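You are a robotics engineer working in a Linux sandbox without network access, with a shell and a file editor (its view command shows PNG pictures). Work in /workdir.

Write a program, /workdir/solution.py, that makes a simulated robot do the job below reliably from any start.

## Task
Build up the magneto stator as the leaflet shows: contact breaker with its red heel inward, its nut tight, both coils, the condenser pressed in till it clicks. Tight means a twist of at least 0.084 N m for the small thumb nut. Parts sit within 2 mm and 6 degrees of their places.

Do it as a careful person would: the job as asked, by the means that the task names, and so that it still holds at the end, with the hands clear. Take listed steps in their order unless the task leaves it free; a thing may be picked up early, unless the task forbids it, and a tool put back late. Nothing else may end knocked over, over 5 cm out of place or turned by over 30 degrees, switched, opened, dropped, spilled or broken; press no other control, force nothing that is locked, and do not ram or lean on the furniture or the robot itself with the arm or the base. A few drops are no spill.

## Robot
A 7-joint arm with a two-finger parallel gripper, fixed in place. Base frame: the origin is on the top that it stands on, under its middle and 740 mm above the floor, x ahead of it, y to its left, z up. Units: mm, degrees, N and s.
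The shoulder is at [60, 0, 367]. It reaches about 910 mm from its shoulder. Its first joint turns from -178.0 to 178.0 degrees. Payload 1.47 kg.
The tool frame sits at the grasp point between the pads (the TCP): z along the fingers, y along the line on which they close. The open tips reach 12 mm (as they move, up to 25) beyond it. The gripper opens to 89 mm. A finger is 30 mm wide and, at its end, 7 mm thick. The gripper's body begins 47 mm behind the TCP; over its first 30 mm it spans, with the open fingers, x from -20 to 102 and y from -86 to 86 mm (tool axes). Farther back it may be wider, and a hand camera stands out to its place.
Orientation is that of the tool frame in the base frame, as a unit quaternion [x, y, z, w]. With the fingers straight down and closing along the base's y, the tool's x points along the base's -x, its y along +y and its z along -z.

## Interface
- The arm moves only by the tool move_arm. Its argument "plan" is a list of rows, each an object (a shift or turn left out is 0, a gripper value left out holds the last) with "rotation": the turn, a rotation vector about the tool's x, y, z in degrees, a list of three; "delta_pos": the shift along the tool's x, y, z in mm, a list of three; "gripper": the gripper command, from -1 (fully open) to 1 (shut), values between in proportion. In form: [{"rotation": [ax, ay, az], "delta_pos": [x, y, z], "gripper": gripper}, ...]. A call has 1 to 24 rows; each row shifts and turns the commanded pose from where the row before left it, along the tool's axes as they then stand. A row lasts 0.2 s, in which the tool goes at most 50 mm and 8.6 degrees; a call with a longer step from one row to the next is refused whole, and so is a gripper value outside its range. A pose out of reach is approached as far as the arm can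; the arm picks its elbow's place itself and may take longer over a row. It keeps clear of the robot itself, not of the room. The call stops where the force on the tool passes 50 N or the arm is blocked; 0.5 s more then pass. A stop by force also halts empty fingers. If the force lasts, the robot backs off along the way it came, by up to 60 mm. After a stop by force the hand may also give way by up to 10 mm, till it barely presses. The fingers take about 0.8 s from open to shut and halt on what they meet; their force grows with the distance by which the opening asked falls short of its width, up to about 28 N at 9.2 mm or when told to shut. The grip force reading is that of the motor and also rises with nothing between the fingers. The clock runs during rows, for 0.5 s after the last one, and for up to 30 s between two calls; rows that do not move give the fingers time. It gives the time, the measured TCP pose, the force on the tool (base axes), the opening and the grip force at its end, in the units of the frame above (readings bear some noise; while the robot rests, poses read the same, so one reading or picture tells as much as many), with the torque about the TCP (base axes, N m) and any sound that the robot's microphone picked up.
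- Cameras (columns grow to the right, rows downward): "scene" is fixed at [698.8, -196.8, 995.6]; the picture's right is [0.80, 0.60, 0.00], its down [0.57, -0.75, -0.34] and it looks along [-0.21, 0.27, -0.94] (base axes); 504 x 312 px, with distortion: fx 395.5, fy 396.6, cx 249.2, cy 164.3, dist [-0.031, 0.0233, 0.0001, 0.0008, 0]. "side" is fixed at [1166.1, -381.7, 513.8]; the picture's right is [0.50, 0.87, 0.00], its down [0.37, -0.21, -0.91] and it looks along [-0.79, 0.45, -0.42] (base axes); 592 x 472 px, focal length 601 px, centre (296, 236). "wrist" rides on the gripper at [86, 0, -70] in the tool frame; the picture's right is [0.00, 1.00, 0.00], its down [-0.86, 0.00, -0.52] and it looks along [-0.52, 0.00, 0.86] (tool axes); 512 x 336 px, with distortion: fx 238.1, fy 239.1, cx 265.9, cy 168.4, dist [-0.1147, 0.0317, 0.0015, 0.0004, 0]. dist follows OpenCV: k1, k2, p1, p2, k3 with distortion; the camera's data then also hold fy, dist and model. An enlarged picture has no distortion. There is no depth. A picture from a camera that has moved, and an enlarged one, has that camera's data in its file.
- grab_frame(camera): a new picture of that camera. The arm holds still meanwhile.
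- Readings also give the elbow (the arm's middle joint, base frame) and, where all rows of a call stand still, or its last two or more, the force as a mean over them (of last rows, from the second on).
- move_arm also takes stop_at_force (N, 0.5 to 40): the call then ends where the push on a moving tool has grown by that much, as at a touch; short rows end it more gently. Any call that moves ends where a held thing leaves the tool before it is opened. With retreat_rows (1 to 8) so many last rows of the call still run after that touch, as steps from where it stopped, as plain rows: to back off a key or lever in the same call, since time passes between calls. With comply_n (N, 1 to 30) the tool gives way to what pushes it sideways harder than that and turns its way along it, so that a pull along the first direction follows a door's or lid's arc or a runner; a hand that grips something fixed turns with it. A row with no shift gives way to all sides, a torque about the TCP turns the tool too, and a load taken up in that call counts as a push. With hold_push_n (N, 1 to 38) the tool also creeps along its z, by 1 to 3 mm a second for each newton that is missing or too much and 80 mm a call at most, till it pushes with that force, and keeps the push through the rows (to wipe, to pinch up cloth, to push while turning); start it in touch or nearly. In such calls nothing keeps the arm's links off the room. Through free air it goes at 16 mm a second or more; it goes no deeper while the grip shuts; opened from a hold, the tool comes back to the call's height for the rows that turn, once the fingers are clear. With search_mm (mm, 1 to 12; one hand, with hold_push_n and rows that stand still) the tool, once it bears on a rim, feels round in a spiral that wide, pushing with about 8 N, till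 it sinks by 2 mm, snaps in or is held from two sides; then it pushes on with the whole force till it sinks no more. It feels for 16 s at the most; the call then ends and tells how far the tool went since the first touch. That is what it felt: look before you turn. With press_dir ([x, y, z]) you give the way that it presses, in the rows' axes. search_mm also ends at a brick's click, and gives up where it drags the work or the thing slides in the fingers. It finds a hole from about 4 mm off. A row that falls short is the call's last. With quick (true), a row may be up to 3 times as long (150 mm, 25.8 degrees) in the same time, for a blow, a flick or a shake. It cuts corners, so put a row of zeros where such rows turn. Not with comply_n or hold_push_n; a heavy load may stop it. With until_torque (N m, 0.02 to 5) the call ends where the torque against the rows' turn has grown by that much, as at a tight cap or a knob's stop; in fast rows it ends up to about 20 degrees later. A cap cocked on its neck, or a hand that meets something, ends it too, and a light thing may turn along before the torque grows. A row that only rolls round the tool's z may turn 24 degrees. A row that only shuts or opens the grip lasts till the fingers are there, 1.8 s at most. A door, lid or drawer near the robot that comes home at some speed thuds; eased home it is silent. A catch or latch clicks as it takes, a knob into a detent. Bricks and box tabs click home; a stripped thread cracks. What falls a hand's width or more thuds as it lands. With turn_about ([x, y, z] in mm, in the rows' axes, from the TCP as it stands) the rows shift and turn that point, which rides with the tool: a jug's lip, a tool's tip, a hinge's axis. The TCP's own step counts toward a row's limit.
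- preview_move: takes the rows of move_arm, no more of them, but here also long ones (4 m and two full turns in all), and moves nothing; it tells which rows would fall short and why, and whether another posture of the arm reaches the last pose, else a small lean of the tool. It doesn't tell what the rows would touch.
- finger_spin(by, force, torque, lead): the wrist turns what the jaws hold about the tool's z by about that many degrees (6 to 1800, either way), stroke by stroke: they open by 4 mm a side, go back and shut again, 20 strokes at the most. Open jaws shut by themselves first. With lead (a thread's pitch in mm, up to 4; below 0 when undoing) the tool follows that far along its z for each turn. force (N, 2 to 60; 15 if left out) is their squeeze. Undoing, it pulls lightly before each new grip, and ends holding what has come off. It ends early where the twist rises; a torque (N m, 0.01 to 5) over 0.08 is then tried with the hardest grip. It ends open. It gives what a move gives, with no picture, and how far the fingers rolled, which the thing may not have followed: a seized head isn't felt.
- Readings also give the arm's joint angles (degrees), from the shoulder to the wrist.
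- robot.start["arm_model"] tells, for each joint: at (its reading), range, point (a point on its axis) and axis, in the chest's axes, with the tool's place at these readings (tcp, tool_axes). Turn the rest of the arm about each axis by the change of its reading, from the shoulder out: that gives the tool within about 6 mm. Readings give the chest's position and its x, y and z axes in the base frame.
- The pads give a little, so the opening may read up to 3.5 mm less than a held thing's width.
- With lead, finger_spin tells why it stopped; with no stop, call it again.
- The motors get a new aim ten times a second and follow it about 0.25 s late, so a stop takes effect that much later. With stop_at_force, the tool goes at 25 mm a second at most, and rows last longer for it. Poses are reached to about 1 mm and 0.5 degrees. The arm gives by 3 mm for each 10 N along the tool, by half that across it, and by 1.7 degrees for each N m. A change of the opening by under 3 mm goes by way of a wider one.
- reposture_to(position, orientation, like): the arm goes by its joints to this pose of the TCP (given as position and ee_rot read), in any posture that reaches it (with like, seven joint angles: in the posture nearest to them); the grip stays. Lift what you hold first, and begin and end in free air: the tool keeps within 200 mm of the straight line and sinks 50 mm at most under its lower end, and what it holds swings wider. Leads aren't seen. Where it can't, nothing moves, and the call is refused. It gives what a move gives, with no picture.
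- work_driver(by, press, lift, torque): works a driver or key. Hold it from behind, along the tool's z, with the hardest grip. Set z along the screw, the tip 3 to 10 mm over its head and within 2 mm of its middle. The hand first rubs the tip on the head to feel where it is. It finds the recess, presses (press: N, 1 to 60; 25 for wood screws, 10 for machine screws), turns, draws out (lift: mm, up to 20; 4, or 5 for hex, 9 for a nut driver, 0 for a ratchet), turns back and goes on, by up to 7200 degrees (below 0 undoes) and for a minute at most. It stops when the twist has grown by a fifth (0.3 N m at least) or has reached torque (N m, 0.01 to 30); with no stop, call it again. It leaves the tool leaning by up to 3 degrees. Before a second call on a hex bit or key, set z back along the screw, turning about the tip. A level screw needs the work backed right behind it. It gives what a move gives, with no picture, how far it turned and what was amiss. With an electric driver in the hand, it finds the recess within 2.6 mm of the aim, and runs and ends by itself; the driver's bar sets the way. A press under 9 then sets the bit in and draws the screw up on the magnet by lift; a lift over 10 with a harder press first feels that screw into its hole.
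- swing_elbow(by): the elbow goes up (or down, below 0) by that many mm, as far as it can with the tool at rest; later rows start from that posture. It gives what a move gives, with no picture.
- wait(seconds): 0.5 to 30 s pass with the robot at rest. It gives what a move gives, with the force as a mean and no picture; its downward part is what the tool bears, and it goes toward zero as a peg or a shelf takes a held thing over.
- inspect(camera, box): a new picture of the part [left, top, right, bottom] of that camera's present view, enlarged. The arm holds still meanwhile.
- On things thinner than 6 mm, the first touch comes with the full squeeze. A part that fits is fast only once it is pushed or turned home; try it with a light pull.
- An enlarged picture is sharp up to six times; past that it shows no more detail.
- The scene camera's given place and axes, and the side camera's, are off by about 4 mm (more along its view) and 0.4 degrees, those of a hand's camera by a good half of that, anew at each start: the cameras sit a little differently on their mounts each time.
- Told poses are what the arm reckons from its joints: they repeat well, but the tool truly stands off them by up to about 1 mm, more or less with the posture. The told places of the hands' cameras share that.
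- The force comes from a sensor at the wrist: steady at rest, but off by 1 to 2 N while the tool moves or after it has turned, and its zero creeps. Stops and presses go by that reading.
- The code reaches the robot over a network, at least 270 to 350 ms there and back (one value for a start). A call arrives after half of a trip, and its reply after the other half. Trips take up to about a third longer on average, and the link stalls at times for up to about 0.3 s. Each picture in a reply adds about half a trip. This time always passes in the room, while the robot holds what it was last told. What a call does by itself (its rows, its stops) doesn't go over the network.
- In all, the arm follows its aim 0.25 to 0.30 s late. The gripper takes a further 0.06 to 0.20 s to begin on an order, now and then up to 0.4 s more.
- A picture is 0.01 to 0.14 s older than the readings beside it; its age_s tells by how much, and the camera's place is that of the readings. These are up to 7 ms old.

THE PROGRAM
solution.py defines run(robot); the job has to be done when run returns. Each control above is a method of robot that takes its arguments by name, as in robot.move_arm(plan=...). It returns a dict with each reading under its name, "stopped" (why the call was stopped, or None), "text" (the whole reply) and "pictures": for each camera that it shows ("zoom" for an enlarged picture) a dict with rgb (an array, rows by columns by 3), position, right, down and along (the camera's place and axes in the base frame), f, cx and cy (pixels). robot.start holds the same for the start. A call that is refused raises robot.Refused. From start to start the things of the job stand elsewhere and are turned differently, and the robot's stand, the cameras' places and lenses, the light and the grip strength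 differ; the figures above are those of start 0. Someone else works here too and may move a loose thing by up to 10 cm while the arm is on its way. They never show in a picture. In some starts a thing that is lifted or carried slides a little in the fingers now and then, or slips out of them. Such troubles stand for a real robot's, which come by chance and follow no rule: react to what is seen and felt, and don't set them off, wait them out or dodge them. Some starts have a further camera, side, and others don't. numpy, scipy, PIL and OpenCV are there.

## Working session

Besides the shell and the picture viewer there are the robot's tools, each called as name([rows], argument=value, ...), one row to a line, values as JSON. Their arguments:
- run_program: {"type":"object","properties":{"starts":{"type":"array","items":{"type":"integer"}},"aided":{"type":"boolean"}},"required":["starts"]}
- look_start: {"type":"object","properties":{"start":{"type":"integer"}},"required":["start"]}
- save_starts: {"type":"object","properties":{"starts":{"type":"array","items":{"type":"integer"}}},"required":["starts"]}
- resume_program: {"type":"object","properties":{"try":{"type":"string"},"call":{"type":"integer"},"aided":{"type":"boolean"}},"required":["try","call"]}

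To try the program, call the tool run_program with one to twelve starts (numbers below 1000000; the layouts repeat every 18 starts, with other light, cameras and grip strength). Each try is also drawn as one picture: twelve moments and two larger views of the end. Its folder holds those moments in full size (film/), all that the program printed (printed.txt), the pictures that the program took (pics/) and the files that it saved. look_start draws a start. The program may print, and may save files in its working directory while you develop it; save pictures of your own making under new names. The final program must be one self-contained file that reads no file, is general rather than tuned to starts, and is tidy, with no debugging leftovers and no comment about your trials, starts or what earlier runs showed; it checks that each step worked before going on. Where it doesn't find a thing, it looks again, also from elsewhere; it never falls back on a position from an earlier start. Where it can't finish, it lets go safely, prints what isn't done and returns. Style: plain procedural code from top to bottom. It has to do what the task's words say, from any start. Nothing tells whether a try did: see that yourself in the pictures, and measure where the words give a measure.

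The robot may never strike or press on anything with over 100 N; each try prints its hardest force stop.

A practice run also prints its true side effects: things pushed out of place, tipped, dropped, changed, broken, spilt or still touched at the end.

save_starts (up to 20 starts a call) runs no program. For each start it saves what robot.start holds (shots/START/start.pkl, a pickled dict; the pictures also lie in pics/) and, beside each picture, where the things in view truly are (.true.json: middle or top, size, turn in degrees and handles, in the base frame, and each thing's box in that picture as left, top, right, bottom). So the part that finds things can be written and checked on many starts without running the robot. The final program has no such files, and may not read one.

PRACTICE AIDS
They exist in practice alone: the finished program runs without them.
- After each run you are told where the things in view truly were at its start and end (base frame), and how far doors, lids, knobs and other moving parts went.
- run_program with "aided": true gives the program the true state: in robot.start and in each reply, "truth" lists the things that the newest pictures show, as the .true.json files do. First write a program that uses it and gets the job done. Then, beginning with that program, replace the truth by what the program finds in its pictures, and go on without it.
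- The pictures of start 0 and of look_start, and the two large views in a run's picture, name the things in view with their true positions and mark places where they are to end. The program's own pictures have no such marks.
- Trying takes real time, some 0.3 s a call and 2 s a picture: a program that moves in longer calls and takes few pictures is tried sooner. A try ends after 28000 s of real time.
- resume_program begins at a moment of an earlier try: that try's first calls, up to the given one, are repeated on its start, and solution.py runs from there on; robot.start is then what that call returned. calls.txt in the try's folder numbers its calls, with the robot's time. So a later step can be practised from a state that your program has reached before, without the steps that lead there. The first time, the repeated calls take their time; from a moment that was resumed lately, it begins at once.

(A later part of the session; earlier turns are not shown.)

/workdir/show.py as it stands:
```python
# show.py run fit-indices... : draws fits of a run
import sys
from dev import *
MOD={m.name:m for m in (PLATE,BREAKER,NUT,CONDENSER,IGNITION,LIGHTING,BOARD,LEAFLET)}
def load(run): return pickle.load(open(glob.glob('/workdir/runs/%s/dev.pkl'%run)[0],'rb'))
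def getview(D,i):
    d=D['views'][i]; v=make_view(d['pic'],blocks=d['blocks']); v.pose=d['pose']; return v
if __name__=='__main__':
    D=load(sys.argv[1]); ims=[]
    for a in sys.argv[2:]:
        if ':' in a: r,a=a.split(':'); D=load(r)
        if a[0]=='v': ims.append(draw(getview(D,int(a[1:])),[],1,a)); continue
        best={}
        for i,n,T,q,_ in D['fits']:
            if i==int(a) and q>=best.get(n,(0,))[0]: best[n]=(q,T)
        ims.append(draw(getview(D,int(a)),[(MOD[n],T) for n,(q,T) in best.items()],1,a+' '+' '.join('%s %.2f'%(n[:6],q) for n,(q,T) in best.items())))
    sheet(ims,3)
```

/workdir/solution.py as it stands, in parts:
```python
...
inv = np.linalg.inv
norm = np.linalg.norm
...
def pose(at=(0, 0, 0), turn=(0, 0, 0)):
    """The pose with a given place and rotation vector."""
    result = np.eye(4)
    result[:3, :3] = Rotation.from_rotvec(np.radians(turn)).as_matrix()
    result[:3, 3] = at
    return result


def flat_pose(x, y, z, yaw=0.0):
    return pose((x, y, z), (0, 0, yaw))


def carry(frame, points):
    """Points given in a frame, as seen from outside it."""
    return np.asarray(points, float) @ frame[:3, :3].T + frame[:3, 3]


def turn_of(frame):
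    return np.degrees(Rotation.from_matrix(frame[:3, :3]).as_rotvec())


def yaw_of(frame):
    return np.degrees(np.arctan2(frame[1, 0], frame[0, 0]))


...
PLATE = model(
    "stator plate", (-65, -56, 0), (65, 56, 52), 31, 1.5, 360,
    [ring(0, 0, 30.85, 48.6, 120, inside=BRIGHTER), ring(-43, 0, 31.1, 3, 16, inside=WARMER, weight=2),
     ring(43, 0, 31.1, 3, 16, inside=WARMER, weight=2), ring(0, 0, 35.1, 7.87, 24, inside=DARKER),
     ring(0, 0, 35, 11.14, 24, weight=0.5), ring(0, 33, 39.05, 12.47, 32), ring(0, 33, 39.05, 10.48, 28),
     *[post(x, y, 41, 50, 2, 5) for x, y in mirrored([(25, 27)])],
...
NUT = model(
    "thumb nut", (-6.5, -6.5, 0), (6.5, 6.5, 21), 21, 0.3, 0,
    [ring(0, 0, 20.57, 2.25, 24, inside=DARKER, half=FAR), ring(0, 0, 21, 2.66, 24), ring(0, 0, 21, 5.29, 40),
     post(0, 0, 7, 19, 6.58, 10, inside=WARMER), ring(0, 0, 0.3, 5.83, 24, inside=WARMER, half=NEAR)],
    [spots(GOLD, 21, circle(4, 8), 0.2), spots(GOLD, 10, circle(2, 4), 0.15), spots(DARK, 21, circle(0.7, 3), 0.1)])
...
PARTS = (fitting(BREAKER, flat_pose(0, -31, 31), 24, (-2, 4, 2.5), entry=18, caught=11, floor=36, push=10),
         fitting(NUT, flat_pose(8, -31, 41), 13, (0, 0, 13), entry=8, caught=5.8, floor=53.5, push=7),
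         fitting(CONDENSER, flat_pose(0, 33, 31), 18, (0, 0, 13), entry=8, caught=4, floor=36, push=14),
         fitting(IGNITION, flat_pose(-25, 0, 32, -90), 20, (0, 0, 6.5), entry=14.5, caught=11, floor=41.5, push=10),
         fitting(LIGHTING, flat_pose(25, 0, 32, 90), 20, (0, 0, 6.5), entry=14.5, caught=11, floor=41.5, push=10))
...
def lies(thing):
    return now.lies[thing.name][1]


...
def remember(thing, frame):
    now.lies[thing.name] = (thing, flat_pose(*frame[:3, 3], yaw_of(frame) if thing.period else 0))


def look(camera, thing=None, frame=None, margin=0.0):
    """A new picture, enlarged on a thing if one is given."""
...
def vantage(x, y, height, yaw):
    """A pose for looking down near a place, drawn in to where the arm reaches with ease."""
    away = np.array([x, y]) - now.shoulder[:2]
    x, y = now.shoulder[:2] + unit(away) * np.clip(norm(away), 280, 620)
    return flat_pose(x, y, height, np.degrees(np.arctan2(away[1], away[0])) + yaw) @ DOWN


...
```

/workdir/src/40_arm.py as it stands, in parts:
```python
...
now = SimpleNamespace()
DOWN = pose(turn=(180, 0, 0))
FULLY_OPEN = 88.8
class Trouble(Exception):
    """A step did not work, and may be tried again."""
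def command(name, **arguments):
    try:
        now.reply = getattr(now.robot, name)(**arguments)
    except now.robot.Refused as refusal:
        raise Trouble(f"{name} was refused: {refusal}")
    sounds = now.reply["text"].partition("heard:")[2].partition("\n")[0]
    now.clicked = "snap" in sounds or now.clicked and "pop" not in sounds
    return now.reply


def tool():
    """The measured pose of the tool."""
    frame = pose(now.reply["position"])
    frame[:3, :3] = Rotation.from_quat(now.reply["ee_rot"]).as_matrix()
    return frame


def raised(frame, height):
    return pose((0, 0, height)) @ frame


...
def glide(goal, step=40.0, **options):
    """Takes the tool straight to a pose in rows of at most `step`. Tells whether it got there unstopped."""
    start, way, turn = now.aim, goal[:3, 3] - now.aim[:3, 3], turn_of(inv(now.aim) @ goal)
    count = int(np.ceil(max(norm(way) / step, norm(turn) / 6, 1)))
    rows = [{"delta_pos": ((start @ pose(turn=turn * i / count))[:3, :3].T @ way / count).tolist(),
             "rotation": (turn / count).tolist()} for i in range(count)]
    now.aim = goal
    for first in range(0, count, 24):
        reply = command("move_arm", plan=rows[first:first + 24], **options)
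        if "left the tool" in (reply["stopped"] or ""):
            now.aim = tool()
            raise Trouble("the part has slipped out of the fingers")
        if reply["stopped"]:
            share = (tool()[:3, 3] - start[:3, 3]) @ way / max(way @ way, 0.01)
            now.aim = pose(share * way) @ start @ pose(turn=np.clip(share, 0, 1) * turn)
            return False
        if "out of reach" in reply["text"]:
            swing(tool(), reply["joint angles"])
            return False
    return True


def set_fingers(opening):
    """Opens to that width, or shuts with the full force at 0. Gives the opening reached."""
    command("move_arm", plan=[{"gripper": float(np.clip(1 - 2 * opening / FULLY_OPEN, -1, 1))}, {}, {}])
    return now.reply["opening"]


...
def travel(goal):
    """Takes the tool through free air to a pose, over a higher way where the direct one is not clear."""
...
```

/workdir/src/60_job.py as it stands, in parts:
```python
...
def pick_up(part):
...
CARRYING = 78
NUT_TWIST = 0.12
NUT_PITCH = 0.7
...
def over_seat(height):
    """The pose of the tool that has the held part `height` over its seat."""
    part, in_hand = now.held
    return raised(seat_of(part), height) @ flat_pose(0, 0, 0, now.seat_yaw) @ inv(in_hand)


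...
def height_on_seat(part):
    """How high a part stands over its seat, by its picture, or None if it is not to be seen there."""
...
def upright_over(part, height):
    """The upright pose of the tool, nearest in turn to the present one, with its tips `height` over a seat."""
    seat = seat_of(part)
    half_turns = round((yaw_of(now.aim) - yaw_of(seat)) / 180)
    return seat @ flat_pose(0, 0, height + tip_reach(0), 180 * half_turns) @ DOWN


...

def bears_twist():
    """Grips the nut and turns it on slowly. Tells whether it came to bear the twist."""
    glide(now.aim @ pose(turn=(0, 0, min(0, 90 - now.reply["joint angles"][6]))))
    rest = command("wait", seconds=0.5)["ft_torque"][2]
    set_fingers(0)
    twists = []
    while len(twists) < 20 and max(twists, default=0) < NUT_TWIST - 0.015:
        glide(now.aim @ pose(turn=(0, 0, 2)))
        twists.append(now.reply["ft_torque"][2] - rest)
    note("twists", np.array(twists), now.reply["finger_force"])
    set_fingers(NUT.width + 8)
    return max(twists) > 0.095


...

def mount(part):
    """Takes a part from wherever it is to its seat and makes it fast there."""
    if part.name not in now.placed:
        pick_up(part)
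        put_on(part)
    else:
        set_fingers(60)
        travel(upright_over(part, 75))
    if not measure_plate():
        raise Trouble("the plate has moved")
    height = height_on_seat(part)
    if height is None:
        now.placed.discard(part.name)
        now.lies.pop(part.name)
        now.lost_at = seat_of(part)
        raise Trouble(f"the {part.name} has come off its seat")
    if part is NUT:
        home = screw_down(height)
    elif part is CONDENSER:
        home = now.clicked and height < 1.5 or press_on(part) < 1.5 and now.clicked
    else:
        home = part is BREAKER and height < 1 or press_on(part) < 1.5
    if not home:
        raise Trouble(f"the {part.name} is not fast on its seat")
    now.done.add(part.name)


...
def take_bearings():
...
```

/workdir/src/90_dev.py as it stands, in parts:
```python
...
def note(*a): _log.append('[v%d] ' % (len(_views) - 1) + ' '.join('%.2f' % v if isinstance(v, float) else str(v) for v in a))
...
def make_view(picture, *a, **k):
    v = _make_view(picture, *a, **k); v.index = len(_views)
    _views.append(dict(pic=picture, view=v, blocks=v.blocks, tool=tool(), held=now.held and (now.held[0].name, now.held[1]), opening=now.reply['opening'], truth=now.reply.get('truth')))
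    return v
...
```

```bash
cd /workdir; for r in 018_start47 019_start51; do grep -v "^  >" runs/$r/dev.txt | cut -c7-120; done
```

```text
0 0.09 False -115.00 [0.0, 0.3, 0.1] [0.6, 0.4, -0.1] [522.0, 120.8, 79.2] 0.01 False
1 0.09 False -163.00 [-0.1, -0.2, 0.4] [0.0, 0.0, 0.1] [522.1, 120.7, 78.9] 0.00 False
2 0.09 False 151.00 [-0.3, 0.0, 0.1] [-0.1, 0.0, 0.0] [522.3, 120.4, 78.9] 0.04 False
3 0.09 False 147.00 [0.2, 0.0, -0.1] [0.2, 0.3, -0.1] [522.0, 120.9, 79.2] 0.03 False
4 0.09 True 146.00 [0.0, -0.1, 0.2] [-0.2, 0.0, 0.1] [522.4, 120.8, 79.3] -0.03 False
5 0.10 True 146.00 [0.2, -0.9, 0.0] [0.1, -1.1, 0.2] [522.5, 120.8, 79.0] -0.03 False
6 0.11 False 144.00 [-0.2, -0.1, -0.1] [-0.1, -0.5, 0.1] [522.1, 120.3, 78.4] 0.04 False
7 0.11 False 142.00 [0.4, -0.3, 0.0] [-0.6, 0.3, 0.3] [521.8, 120.9, 78.5] 0.04 False
8 0.11 False 140.00 [0.0, -0.1, -0.1] [0.0, -0.7, 0.2] [521.9, 120.7, 78.7] 0.03 False
9 0.11 False 139.00 [0.4, 1.2, 0.1] [0.0, 0.3, 0.0] [522.1, 120.6, 78.3] 0.03 False
10 0.11 False 137.00 [-0.1, -0.6, 0.0] [-0.4, -0.9, 0.2] [522.1, 120.4, 78.6] 0.03 False
11 0.11 True 136.00 [-0.3, -0.8, 0.2] [-0.5, -1.1, 0.2] [522.2, 120.5, 79.1] -0.03 False
12 0.12 False 135.00 [1.0, 0.3, 0.0] [0.1, 0.1, 0.1] [522.0, 120.1, 78.8] 0.06 False
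13 0.12 False 134.00 [0.3, 0.8, 0.1] [0.4, 0.9, 0.0] [521.8, 120.3, 79.1] 0.04 False
14 0.12 False 133.00 [0.0, 0.8, -0.2] [0.1, 0.4, 0.2] [522.3, 120.0, 78.7] 0.03 False
15 0.12 False 132.00 [0.3, 0.4, 0.1] [0.1, 0.7, 0.1] [522.0, 120.2, 79.1] 0.04 False
16 0.12 False 131.00 [0.0, 0.0, 0.0] [0.2, 0.2, 0.0] [522.1, 119.9, 79.0] 0.04 False
17 0.12 False 130.00 [0.2, 0.1, -0.2] [0.6, 0.1, 0.2] [522.2, 119.8, 79.0] 0.02 False
18 0.12 False 130.00 [-0.4, -0.6, 0.3] [-0.5, -0.6, -0.1] [522.2, 120.1, 79.0] 0.04 False
19 0.12 False 129.00 [0.0, 0.3, 0.0] [-0.6, -0.2, 0.7] [522.3, 119.8, 78.8] 0.02 False
20 0.12 False 128.00 [0.3, 0.1, 0.1] [-0.1, -0.1, 0.5] [522.2, 120.0, 79.0] 0.03 False
21 0.12 False 128.00 [0.3, 0.0, -0.2] [-0.2, 0.1, 0.4] [522.2, 120.0, 78.9] 0.02 False
22 0.12 False 127.00 [0.4, 0.1, 0.1] [0.2, 0.2, 0.2] [522.1, 120.1, 79.2] 0.05 False
23 0.12 False 127.00 [0.4, -0.5, 0.2] [-0.4, -0.8, 0.6] [522.1, 120.2, 79.1] 0.03 False
24 0.12 False 126.00 [0.0, -0.6, -0.2] [0.0, -1.0, 0.0] [522.2, 119.9, 78.9] 0.00 False
25 0.12 False 125.00 [-0.6, -1.6, 0.0] [-1.6, -0.8, 2.9] [522.1, 120.1, 79.2] 0.04 False
5 wall 648
0 0.09 True -3.00 [1.4, 0.6, -2.8] [0.2, 0.1, 0.1] [496.2, 144.0, 79.5] -0.04 False
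1 0.10 True -5.00 [0.5, 2.3, -0.2] [-0.1, 0.9, 0.1] [496.4, 144.9, 79.7] 0.04 False
2 0.11 True -10.00 [0.1, 0.5, 0.1] [0.0, 0.4, 0.0] [496.2, 144.7, 79.3] -0.06 False
3 0.12 True -11.00 [-0.2, -0.7, 0.2] [-0.1, -1.0, 0.0] [496.7, 144.6, 79.6] 0.06 False
4 0.13 True -15.00 [0.2, 0.0, 0.0] [0.0, -0.1, 0.0] [496.3, 144.5, 79.8] -0.04 False
5 0.14 False -18.00 [0.5, 2.7, 0.0] [0.0, 0.4, 0.2] [495.9, 145.0, 79.8] 0.08 False
6 0.14 False -20.00 [-0.5, -1.6, 0.8] [-0.3, -0.6, 0.3] [496.0, 144.8, 79.9] 0.09 False
7 0.14 True -20.00 [-0.2, -0.3, 0.0] [-0.2, -0.2, 0.1] [496.9, 144.8, 79.7] 0.00 False
8 0.15 False -22.00 [-0.3, 0.8, 0.3] [0.3, 1.4, -0.1] [496.5, 144.4, 79.2] 0.09 False
9 0.15 True -22.00 [-0.2, -2.1, 0.2] [0.0, -0.8, -0.1] [496.8, 144.7, 79.7] -0.05 False
10 0.16 False -24.00 [0.1, 1.3, -0.2] [0.4, 0.8, 0.1] [496.6, 144.4, 79.3] 0.08 False
11 0.16 False -25.00 [-0.4, -1.7, 0.4] [0.0, -0.7, 0.0] [496.6, 143.8, 79.4] 0.05 False
12 0.16 False -27.00 [-1.6, 1.8, 0.6] [1.8, -1.0, 0.1] [496.3, 144.8, 79.6] 0.07 False
13 0.16 False -28.00 [-0.6, -2.7, 0.4] [0.0, -0.5, -0.1] [496.3, 144.8, 79.3] 0.08 False
14 0.16 False -29.00 [0.7, 1.6, -0.2] [1.3, -0.4, 0.1] [496.1, 145.0, 79.7] 0.08 False
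15 0.16 False -31.00 [-0.3, -2.4, 0.2] [0.4, -0.4, 0.0] [496.4, 144.8, 79.7] 0.05 False
16 0.16 False -32.00 [0.0, 2.3, 0.6] [-2.1, -0.9, 1.0] [496.1, 145.0, 79.8] 0.11 False
17 0.16 False -33.00 [-0.6, -2.0, 0.1] [0.6, -0.3, 1.7] [496.1, 144.7, 79.8] 0.04 False
18 0.16 False -34.00 [1.0, 1.8, 0.1] [-2.0, -1.1, 1.2] [496.0, 144.9, 80.0] 0.07 False
19 0.16 False -34.00 [-0.8, -2.3, 1.3] [2.3, 1.4, 0.0] [496.4, 144.7, 80.1] 0.08 False
20 0.16 False -35.00 [-0.2, 1.5, 0.2] [0.2, 0.6, 0.3] [496.3, 144.9, 80.4] 0.09 False
21 0.16 False -36.00 [-0.3, -2.2, 0.5] [-2.2, 1.0, 0.3] [496.6, 144.3, 81.0] 0.09 False
22 0.16 False -37.00 [-2.0, 1.9, 0.6] [-0.1, 0.5, 0.0] [495.5, 146.0, 80.7] 0.09 False
23 0.16 False -38.00 [0.0, -1.2, 0.0] [0.0, -0.6, 0.1] [495.9, 145.4, 81.5] 0.06 False
24 0.16 False -39.00 [1.3, 2.3, 0.0] [0.3, 0.8, 0.4] [495.7, 145.7, 81.7] 0.05 False
25 0.16 False -39.00 [-1.9, -2.0, 0.8] [0.6, -0.1, 0.0] [495.1, 146.3, 81.8] 0.07 False
6 wall 858
```

```bash
cd /workdir
grep -v "^  > move_a\|AL \|ST " runs/012_start45/dev.txt | cut -c1-250 | tail -52; grep -h TRUTH runs/012_start{36,37,52}/dev.txt | cut -c1-420
```

```text
[v5] board lighting coil 0.79 [785.05  71.2   20.1    0.03  -0.04   3.76]
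  > repost t13 p[505.1, 140.7, 340.2] F[-0.2, -0.2, -0.1] Tz0.0 op88.8/0  
  > wait t14 p[505.1, 140.5, 340.2] F[-0.4, 0.0, 0.0] Tz0.01 op88.8/0  
[v8] board contact breaker 0.83 [314.31  76.3   27.16  -0.02   0.12   4.37]
[v8] board ignition coil 0.79 [235.87 137.27  20.01  -0.03  -0.01  34.44]
  > repost t24 p[504.9, 140.9, 339.7] F[-0.2, -0.1, -0.1] Tz0.0 op88.8/0  
  > wait t25 p[504.9, 140.9, 339.7] F[-0.2, -0.1, 0.0] Tz0.01 op88.8/0  
  > repost t27 p[505.0, 140.6, 105.0] F[-0.5, 0.0, -0.1] Tz0.02 op88.8/0  
  > wait t29 p[505.1, 140.7, 105.1] F[-0.4, -0.1, 0.0] Tz0.0 op88.8/0  
  > repost t33 p[510.2, 134.1, 104.5] F[-0.5, 0.0, 0.2] Tz0.01 op88.8/0  
  > wait t34 p[510.2, 134.2, 104.5] F[-0.5, 0.0, 0.1] Tz0.01 op88.8/0  
  > repost t38 p[507.2, 129.0, 105.0] F[-0.3, 0.0, 0.0] Tz0.0 op88.8/0  
  > wait t40 p[507.2, 129.1, 105.0] F[-0.1, -0.1, 0.2] Tz0.01 op88.8/0  
[v11] mounting [-0.96 -2.05 -1.95  0.13  0.11  0.01] 0.50 [ 0.81 -1.2   0.  ]
[v11] grip contact breaker 0.53 0.00 [  17.65   11.56    0.    168.3     0.06    0.13 -166.77]
  > repost t45 p[311.2, 80.1, 109.2] F[-0.2, -0.6, -0.1] Tz-0.01 op60.1/0  
  > wait t46 p[312.0, 80.0, 109.7] F[-0.2, 0.0, -0.2] Tz-0.01 op60.1/0  
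[v12] spot contact breaker 25 0.90 [312.44  81.12  27.24   0.01  -0.05   3.94]
[v13] spot contact breaker 3 0.90 [312.72  81.27  26.93  -0.22   0.02   4.19]
[v13] grip contact breaker 0.02 0.00 [  18.78   11.64    0.    168.28    0.05    0.08 -165.46]
[v14] held contact breaker 0.81 [-0.17 -0.3   0.01 -0.75 -0.07  0.36]
[v15] held contact breaker 0.81 [ 0.25  0.41 -0.19 -0.08 -0.29 -0.24]
  > repost t63 p[482.3, 153.6, 109.6] F[-0.2, 0.3, 0.1] Tz0.02 op0.0/23 the held thing left the tool; the commanded pose is now the measured one 
  > wait t65 p[482.3, 153.1, 109.6] F[-0.3, 0.3, 0.2] Tz0.02 op0.0/23  
[v15] TROUBLE stopped on the way
[v17] TRUTH [('ignition ', [235.0, 140.0, 30.0], -55.0, 0), ('lighting ', [786.0, 61.0, 30.0], -86.0, 0), ('contact b', [423.0, 150.0, 5.0], -90.0, 0), ('small thu', [317.0, 158.0, 31.0], -4.0, 0), ('condenser', [669.0, 164.0, 34.0], 10.0, 0)]
[v24] search contact breaker [np.float64(0.9), 0.14, 0.29, 0.31, 0.21, 0.14] [418.8  150.19   0.21  -0.43   0.28 -90.4 ]
[v24] grip contact breaker 130.99 5.00 [ 17.99  28.23   0.   144.48 -31.93   2.98 -39.77]
  > repost t81 p[415.7, 152.4, 83.7] F[0.0, 0.2, 0.1] Tz0.02 op60.5/0  
  > wait t82 p[415.8, 152.4, 83.6] F[-0.2, 0.1, 0.2] Tz0.01 op60.5/0  
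[v25] spot contact breaker 25 0.95 [418.7  150.36   0.24  -0.04  -0.01 -90.36]
[v26] spot contact breaker 3 0.94 [418.85 150.    -0.19  -0.2    0.13 -90.37]
[v26] grip contact breaker 133.07 6.40 [  29.85   28.51    0.    144.19   44.56    1.34 -104.28]
[v26] TROUBLE something is in the way of gripping the contact breaker
[v28] TRUTH [('ignition ', [235.0, 140.0, 30.0], -55.0, 0), ('lighting ', [786.0, 61.0, 30.0], -86.0, 0), ('contact b', [423.0, 150.0, 5.0], -90.0, 0), ('small thu', [317.0, 158.0, 31.0], -4.0, 0), ('condenser', [669.0, 164.0, 34.0], 10.0, 0)]
[v28] grip contact breaker 132.94 6.40 [  29.85   28.51    0.    144.19   44.56    1.34 -104.28]
  > repost t100 p[416.0, 145.8, 83.6] F[0.0, 0.0, 0.0] Tz0.01 op60.5/0  
  > wait t102 p[415.8, 146.7, 84.3] F[-0.1, 0.0, 0.0] Tz0.0 op60.5/0  
[v29] spot contact breaker 25 0.94 [418.97 150.11   0.08  -0.07  -0.04 -90.43]
[v30] spot contact breaker 3 0.96 [419.19 149.83  -0.16  -0.13   0.05 -90.37]
[v30] grip contact breaker 133.35 5.00 [ 17.9   28.33   0.   144.41 -32.05   2.95 -39.78]
[v30] TROUBLE something is in the way of gripping the contact breaker
[v32] TRUTH [('ignition ', [235.0, 140.0, 30.0], -55.0, 0), ('lighting ', [786.0, 61.0, 30.0], -86.0, 0), ('contact b', [423.0, 150.0, 5.0], -90.0, 0), ('small thu', [317.0, 158.0, 31.0], -4.0, 0), ('condenser', [669.0, 164.0, 34.0], 10.0, 0)]
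[v32] grip contact breaker 133.21 5.00 [ 17.9   28.33   0.   144.41 -32.05   2.95 -39.78]
  > repost t120 p[416.9, 151.8, 82.8] F[-0.1, 0.2, 0.1] Tz0.01 op60.5/0  
  > wait t121 p[416.9, 151.8, 83.1] F[0.1, 0.1, 0.2] Tz0.0 op60.5/0  
[v33] spot contact breaker 25 0.94 [418.84 150.08   0.02  -0.09  -0.1  -90.06]
[v34] spot contact breaker 3 0.95 [418.93 149.86  -0.11  -0.25   0.12 -90.35]
[v34] grip contact breaker 132.81 5.00 [ 17.9   28.3    0.   144.44 -32.14   2.94 -39.71]
[v34] TROUBLE something is in the way of gripping the contact breaker
[v36] TRUTH [('ignition ', [235.0, 140.0, 30.0], -55.0, 0), ('lighting ', [786.0, 61.0, 30.0], -86.0, 0), ('contact b', [423.0, 150.0, 5.0], -90.0, 0), ('small thu', [317.0, 158.0, 31.0], -4.0, 0), ('condenser', [669.0, 164.0, 34.0], 10.0, 0)]
cpu 20.0 wall 194
[v60] TRUTH [('ignition ', [183.0, 132.0, 30.0], 156.0, 0), ('lighting ', [748.0, 148.0, 30.0], 160.0, 0), ('contact b', [533.0, -31.0, 36.0], 72.0, 0), ('small thu', [539.0, -24.0, 51.0], -43.0, 0), ('condenser', [476.0, -14.0, 45.0], -173.0, 0)]
[v77] TRUTH [('ignition ', [500.0, -50.0, 42.0], -106.0, 0), ('lighting ', [670.0, 70.0, 30.0], 117.0, 0), ('contact b', [533.0, -31.0, 36.0], 72.0, 0), ('small thu', [539.0, -24.0, 51.0], -43.0, 0), ('condenser', [476.0, -14.0, 45.0], -173.0, 0)]
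[v17] TRUTH [('ignition ', [193.0, 194.0, 30.0], 67.0, 0), ('lighting ', [709.0, 238.0, 30.0], 12.0, 0), ('contact b', [287.0, 218.0, 32.0], 25.0, 0), ('small thu', [267.0, 287.0, 31.0], 17.0, 0), ('condenser', [692.0, 321.0, 34.0], -23.0, 0)]
[v42] TRUTH [('ignition ', [193.0, 194.0, 30.0], 67.0, 0), ('lighting ', [709.0, 238.0, 30.0], 12.0, 0), ('contact b', [480.0, 128.0, 36.0], 0.0, 0), ('small thu', [296.0, 280.0, 31.0], 29.0, 0), ('condenser', [692.0, 321.0, 34.0], -23.0, 0)]
[v67] TRUTH [('ignition ', [193.0, 194.0, 30.0], 67.0, 0), ('lighting ', [709.0, 238.0, 30.0], 12.0, 0), ('contact b', [480.0, 128.0, 36.0], 0.0, 0), ('small thu', [488.0, 124.0, 51.0], 48.0, 0), ('condenser', [672.0, 302.0, 34.0], -13.0, 0)]
[v38] TRUTH [('ignition ', [274.0, -55.0, 30.0], 52.0, 0), ('lighting ', [605.0, -516.0, 30.0], 8.0, 0), ('contact b', [477.0, -233.0, 36.0], 127.0, 0), ('small thu', [476.0, -224.0, 51.0], -73.0, 0), ('condenser', [508.0, -447.0, 34.0], -112.0, 0)]
[v68] TRUTH [('ignition ', [473.0, -272.0, 42.0], -53.0, 0), ('lighting ', [563.0, -354.0, 30.0], 47.0, 0), ('contact b', [477.0, -233.0, 36.0], 127.0, 0), ('small thu', [476.0, -224.0, 51.0], -74.0, 0), ('condenser', [430.0, -270.0, 45.0], 118.0, 0)]
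```

```bash
cd /workdir; python3 show.py 012_start45 v16 v17 20 22 23 v26; grep -A6 "grip contact" runs/012_start45/dev.txt | tail -22 | cut -c1-200
```

```text
[v29] spot contact breaker 25 0.94 [418.97 150.11   0.08  -0.07  -0.04 -90.43]
[v30] spot contact breaker 3 0.96 [419.19 149.83  -0.16  -0.13   0.05 -90.37]
[v30] grip contact breaker 133.35 5.00 [ 17.9   28.33   0.   144.41 -32.05   2.95 -39.78]
  > move_a3 t106 p[415.8, 146.7, 84.3] F[-0.1, 0.1, -0.1] Tz0.0 op35.6/0  
  > move_a1 t108 p[416.2, 151.8, 82.6] F[0.0, 0.3, -0.1] Tz0.0 op35.6/0  
  > move_a12 t111 p[420.9, 151.7, 38.5] F[-0.7, 0.0, 2.1] Tz0.0 op35.6/0 stopped in row 12: the force on the tool changed by as much as was asked; the commanded pose now lies on the row's line, as far
[v30] TROUBLE something is in the way of gripping the contact breaker
  > move_a8 t114 p[419.8, 151.0, 114.7] F[0.2, 0.0, 0.0] Tz0.0 op35.6/0  
[v32] TRUTH [('ignition ', [235.0, 140.0, 30.0], -55.0, 0), ('lighting ', [786.0, 61.0, 30.0], -86.0, 0), ('contact b', [423.0, 150.0, 5.0], -90.0, 0), ('small thu', [317.0, 158.0, 31.0], -4.0, 0), ('
--
[v32] grip contact breaker 133.21 5.00 [ 17.9   28.33   0.   144.41 -32.05   2.95 -39.78]
  > repost t120 p[416.9, 151.8, 82.8] F[-0.1, 0.2, 0.1] Tz0.01 op60.5/0  
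  > wait t121 p[416.9, 151.8, 83.1] F[0.1, 0.1, 0.2] Tz0.0 op60.5/0  
[v33] spot contact breaker 25 0.94 [418.84 150.08   0.02  -0.09  -0.1  -90.06]
[v34] spot contact breaker 3 0.95 [418.93 149.86  -0.11  -0.25   0.12 -90.35]
[v34] grip contact breaker 132.81 5.00 [ 17.9   28.3    0.   144.44 -32.14   2.94 -39.71]
  > move_a3 t126 p[416.9, 151.8, 83.1] F[0.2, 0.1, 0.2] Tz0.01 op35.6/0  
  > move_a1 t127 p[416.9, 151.8, 83.1] F[0.0, 0.2, 0.2] Tz0.0 op35.6/0  
  > move_a12 t131 p[421.0, 151.3, 38.7] F[-0.2, 0.3, 0.9] Tz0.01 op35.6/0 stopped in row 12: the force on the tool changed by as much as was asked; the commanded pose now lies on the row's line, as fa
[v34] TROUBLE something is in the way of gripping the contact breaker
  > move_a8 t133 p[419.7, 152.1, 114.4] F[-0.1, -0.1, -0.2] Tz0.0 op35.6/0  
[v36] TRUTH [('ignition ', [235.0, 140.0, 30.0], -55.0, 0), ('lighting ', [786.0, 61.0, 30.0], -86.0, 0), ('contact b', [423.0, 150.0, 5.0], -90.0, 0), ('small thu', [317.0, 158.0, 31.0], -4.0, 0), ('
```

View /workdir/my/a.png

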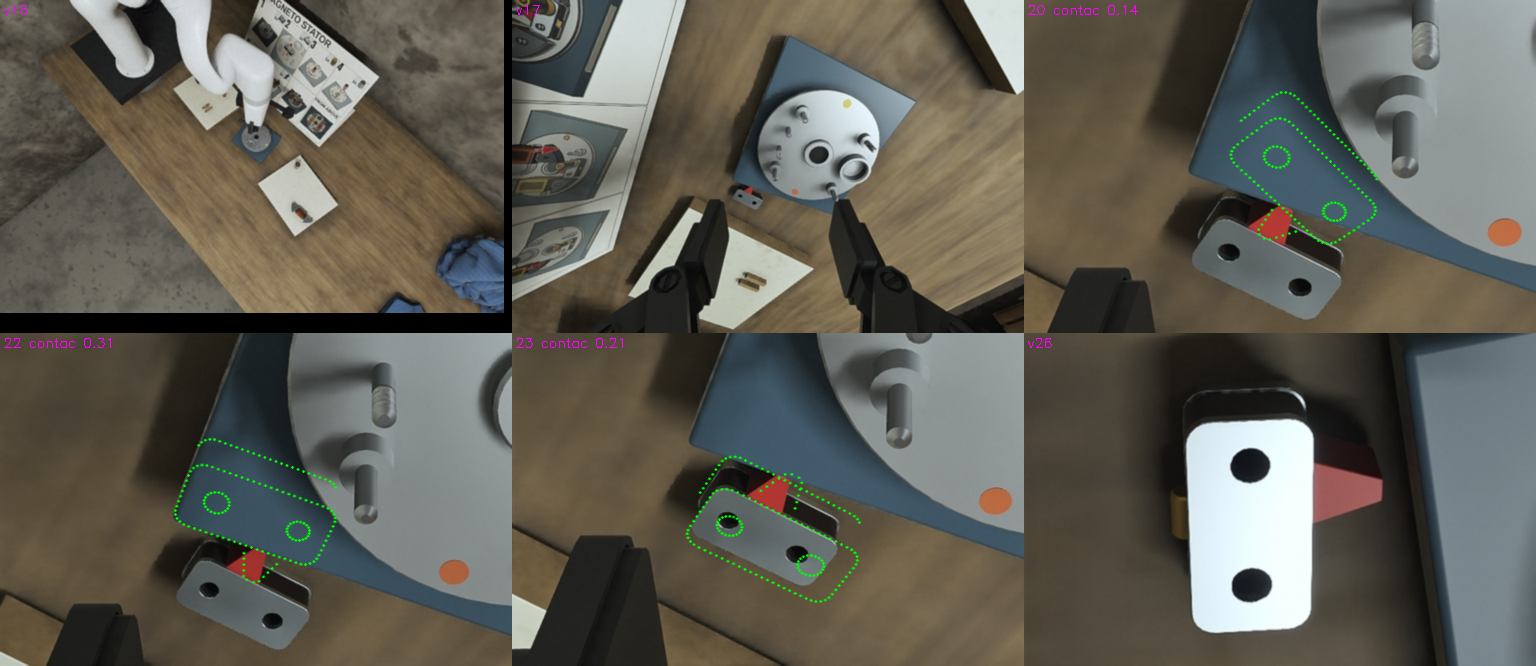

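```bash
cd /workdir; grep -E "\] (spot (ign|lig|con|thu).* 3 0|held)" runs/012_start42/dev.txt | cut -c1-60 | head -30; python3 show.py 012_start42 v13 v14 v23 v36 v37 v47 v48 v58 v59 011_start34:v25 v26 v27
```

```text
[v10] spot contact breaker 3 0.92 [321.98   9.05  27.31  -0.
[v11] held contact breaker 0.81 [-0.19 -0.2  -0.08 -0.67 -0.
[v12] held contact breaker 0.79 [ 0.24 -0.19 -0.41  0.01 -0.
[v13] held contact breaker 0.77 [-0.08  0.42 -0.06 -0.14  0.
[v15] held contact breaker 0.77 [ 0.09  0.05  0.23  0.11 -0.
[v17] held contact breaker 0.64 [ 0.02 -0.3  -0.64  0.16 -0.
[v21] spot thumb nut 3 0.77 [337.2   83.37  19.64  -0.1    0
[v22] held thumb nut 0.70 [ 0.15 -0.34  0.2  -0.82  0.1   0.
[v23] held thumb nut 0.65 [ 0.21 -0.23 -0.22 -0.07 -0.01  0.
[v24] held thumb nut 0.70 [-0.22  0.34  0.63  0.13  0.33  0.
[v26] held thumb nut 0.68 [-0.07 -0.4  -0.14 -0.07  0.02  0.
[v28] held thumb nut 0.72 [ 0.07  0.2  -0.08 -0.07  0.14  0.
[v34] spot condenser 3 0.87 [638.01 -19.26  19.15  -0.02   0
[v35] held condenser 0.72 [ 0.12 -0.08  0.02 -0.25  0.01 -0.
[v36] held condenser 0.75 [ 0.25  0.38 -0.18  0.   -0.02  0.
[v37] held condenser 0.70 [-0.09 -0.3   0.45  0.04 -0.04 -0.
[v39] held condenser 0.69 [ 0.25 -0.05 -0.16  0.06 -0.03  0.
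[v41] held condenser 0.63 [-0.45  0.19  0.42  0.13  0.35  0.
[v45] spot ignition coil 3 0.62 [268.62  78.07  19.51   0.12
[v46] held ignition coil 0.89 [ 0.04  0.1   0.17  0.24 -0.1 
[v47] held ignition coil 0.71 [-0.11 -0.28 -0.24 -0.05 -0.01
[v48] held ignition coil 0.87 [-0.12  0.68  0.78  0.36  0.57
[v50] held ignition coil 0.83 [-0.02  0.31 -0.33  0.17 -0.18
[v52] held ignition coil 0.59 [ 0.1  -0.06  0.02  0.15 -0.12
[v56] spot lighting coil 3 0.67 [688.63 118.25  19.6    0.06
[v57] held lighting coil 0.88 [ 0.34  0.01  0.02  0.24  0.01
[v58] held lighting coil 0.76 [ 0.11  0.14  0.13  0.14 -0.25
[v59] held lighting coil 0.86 [ 0.03  0.24  0.08  0.11  0.25
[v61] held lighting coil 0.80 [ 0.11 -0.65 -0.16 -0.18 -0.07
[v63] held lighting coil 0.64 [ 0.07  0.43  0.26 -0.03  0.04
```

View /workdir/my/a.png

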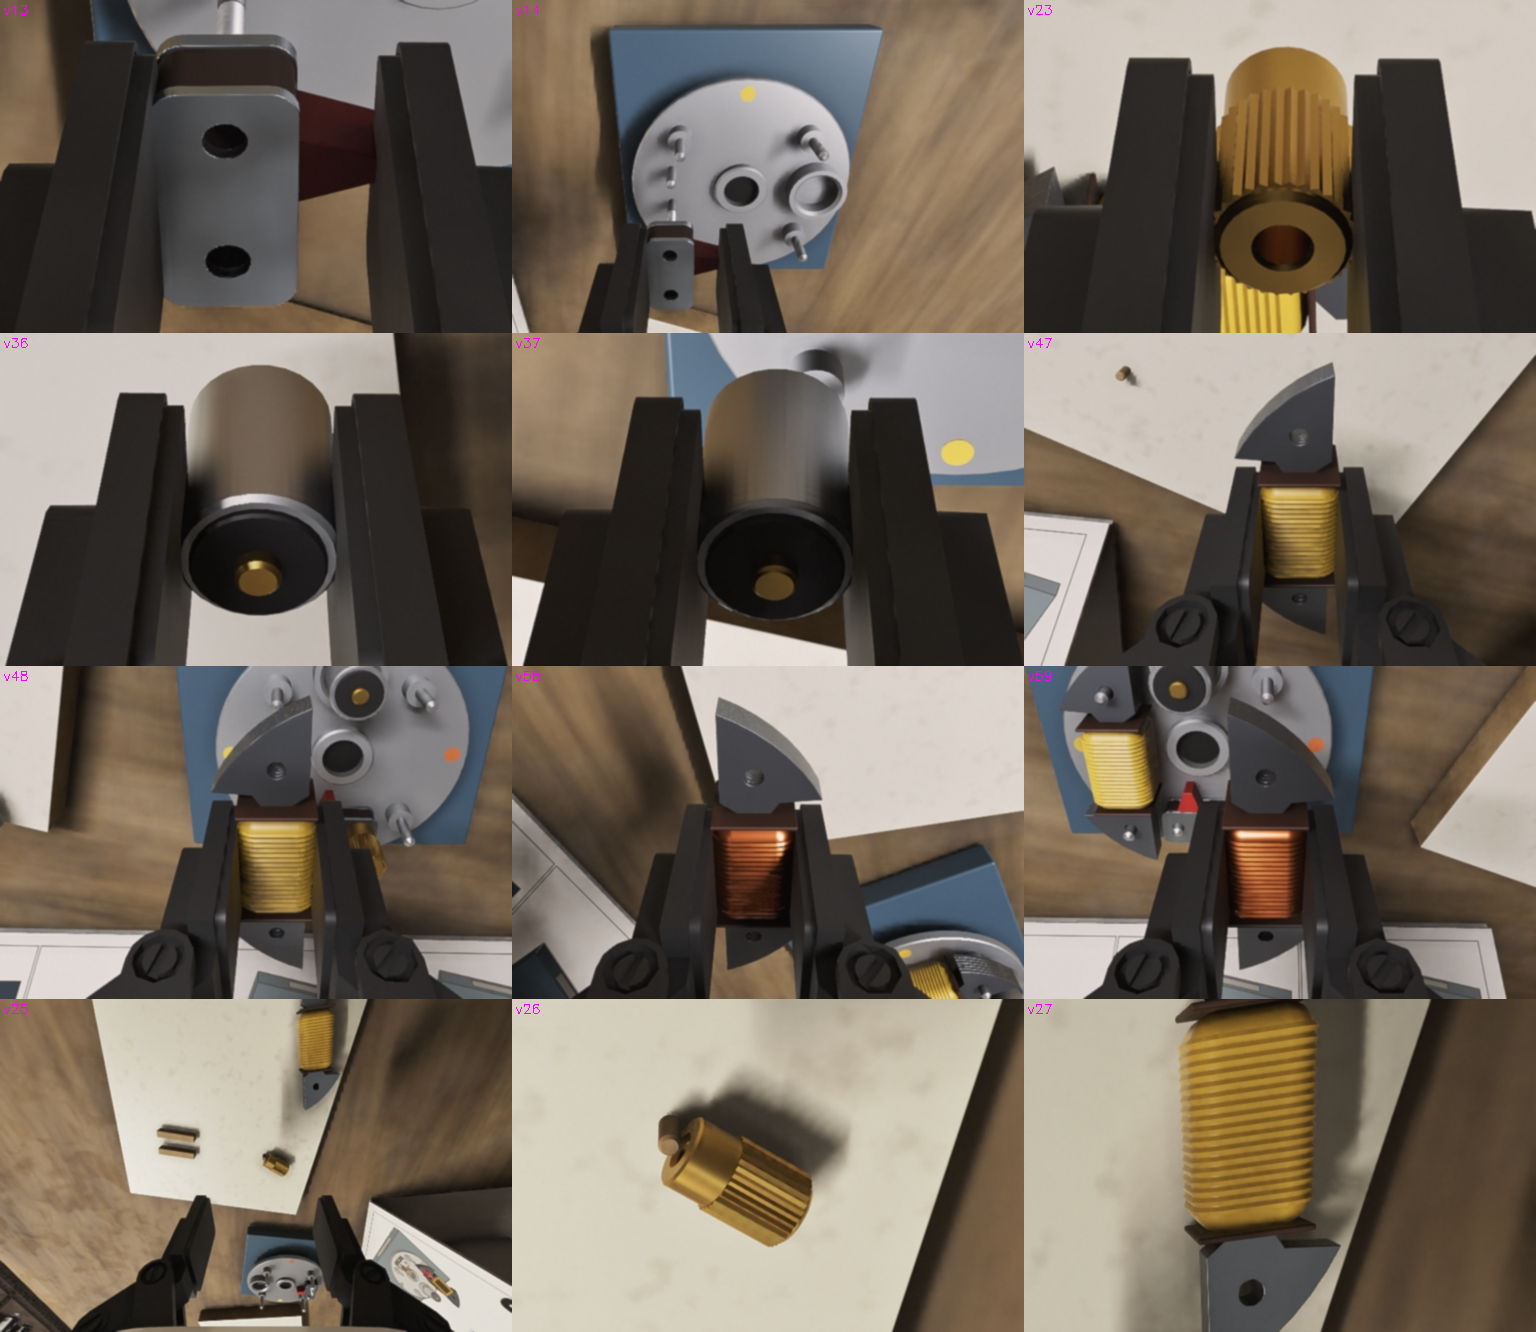

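```bash
cd /workdir; python3 - <<'E'
s=open('src/60_job.py').read()
a=s.index("def bears_twist():"); b=s.index("def mount(part):")
s=s[:a]+'''def grip_nut(height, yaw):
    """Brings the open fingers round the nut, which stands that high on its stud. Tells whether they are there."""
    return glide(flat_pose(*upright_over(NUT, max(height, 0) + 13.5)[:3, 3], yaw) @ DOWN, 2, stop_at_force=5)


def tighten():
    """Works the seated nut on in slow strokes with the hardest grip. Gives the highest twist that it bore."""
    borne, strokes_since = 0.0, 0
    for _ in range(30):
        twist = max(borne + 0.01, NUT_TWIST)
        grip_nut(0, yaw_of(now.aim) + max(0, now.reply["joint angles"][6] - 20))
        set_fingers(0)
        command("move_arm", plan=[{}] * 4, comply_n=1)
        if "torque" in (command("move_arm", plan=[{"rotation": [0, 0, 2]}] * 24, until_torque=twist)["stopped"] or ""):
            borne = twist
        now.aim = tool()
        set_fingers(NUT.width + 8)
        strokes_since += borne > 0
        if borne > 0.145 or strokes_since == 16:
            break
    note("tight", borne, strokes_since, now.reply["joint angles"])
    return borne


def screw_down(height):
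    """Turns the nut, which stands that high on its stud, till it is down and tight. Tells whether it is."""
    set_fingers(NUT.width + 8)
    travel(upright_over(NUT, 35))
    for _ in range(6):
        if height is None or not grip_nut(height, yaw_of(now.aim)):
            return False
        turn = np.clip(height / NUT_PITCH * 360 + 300, 450, 1800)
        stopped = command("finger_spin", by=float(turn), force=30, torque=0.12, lead=NUT_PITCH)["stopped"]
        command("wait", seconds=0.5)
        now.aim = tool()
        set_fingers(NUT.width + 8)
        before, height = height, height_on_seat(NUT)
        if height is not None and height < 1 and (stopped or before < 1):
            tight = tighten() >= NUT_TWIST
            glide(raised(now.aim, 45), 15)
            return tight
    return False


'''+s[b:]
s=s.replace("NUT_TWIST = 0.12","NUT_TWIST = 0.09")
open('src/60_job.py','w').write(s)
s=open('src/40_arm.py').read()
s=s.replace('''    sounds = now.reply["text"]''','''    if now.held and "left the tool" in (now.reply["stopped"] or ""):
        now.aim = tool()
        raise Trouble(f"the {now.held[0].name} has slipped out of the fingers")
    sounds = now.reply["text"]''')
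s=s.replace('''        if "left the tool" in (reply["stopped"] or ""):
            now.aim = tool()
            raise Trouble("the part has slipped out of the fingers")
''','')
open('src/40_arm.py','w').write(s)
E
cat > src/97_drop.py <<'E'

_rng = None
def truth_of(part):
    for t in now.reply.get('truth') or []:
        if part.name in t['name']: return t
def drop(part):
    """Lets the held part fall at a random point of the carry."""
    global _rng
    _rng = _rng or np.random.default_rng(int(abs(lies(PLATE)[0, 3]) * 1000))
    now.seat_yaw = 0
    goal = over_seat(CARRYING - part.seat[2, 3]); start = now.aim
    way, turn = goal[:3, 3] - start[:3, 3], turn_of(inv(start) @ goal)
    count = int(np.ceil(norm(way) / 24)); turn = turn * min(1, 7 * count / norm(turn))
    rows = [{"delta_pos": ((start @ pose(turn=turn * i / count))[:3, :3].T @ way / count).tolist(), "rotation": (turn / count).tolist()} for i in range(count)]
    k = int(_rng.integers(-1, count - 1))
    if k < 0:
        glide(raised(now.aim, -_rng.uniform(0, 35))); start = now.aim; set_fingers(part.width + 8)
    else:
        rows[k]['gripper'] = 1 - 2 * (part.width + 8) / FULLY_OPEN
    now.held = None
    command('move_arm', plan=rows[:24]); command('wait', seconds=1); now.aim = tool()
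    return k, count
def _run(robot):
    vars(now).clear()
    now.robot, now.reply, now.arm = robot, robot.start, robot.start["arm_model"]
    now.chest = pose(robot.start["chest position"])
    now.shoulder = carry(now.chest, now.arm["point"][0])
    now.aim, now.held, now.lies, now.placed, now.done, now.clicked = tool(), None, {}, set(), set(), False
    now.lenses = {camera: make_view(robot.start["pictures"][camera]) for camera in ("scene", "wrist")}
    now.camera, now.mounting, now.offset, now.calibrated = inv(tool()) @ now.lenses["wrist"].pose, np.eye(4), np.zeros(3), False
    for _ in range(3):
        try: take_bearings(); break
        except Trouble as e: note('TROUBLE', e)
    for part in PARTS:
        try:
            pick_up(part); k = drop(part)
        except Trouble as e:
            note('TROUBLE', e); now.held = None; k = 'natural'
        try:
            set_fingers(88); glide(raised(now.aim, max(0, 115 - now.aim[2, 3])))
            mid = flat_pose(*(now.taken_from[:2, 3] + tool()[:2, 3]) / 2, 0)
            travel(vantage(*mid[:2, 3], 220, 0)); look('wrist'); look('scene'); command('wait', seconds=0.5)
            t = truth_of(part); note('FELL', part.name, k, t and (t['centre'], t['yaw'], t['tilt'], t['foot_top_z']))
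            now.lies.pop(part.name)
            if t:
                at = flat_pose(*t['centre'][:2], t['foot_top_z'][0], t['yaw']); remember(part, at)
                look('wrist', part, at, 15)
                if t['tilt'] > 3:
                    for yaw in (0, 120):
                        travel(vantage(*at[:2, 3], 125, yaw)); look('wrist', part, at, 15); note('CLOSE', part.name)
        except Trouble as e: note('TROUBLE2', e)
E
cat src/[1-8]*.py src/90_dev.py src/97_drop.py > solution.py
```

```text
(no output)
```

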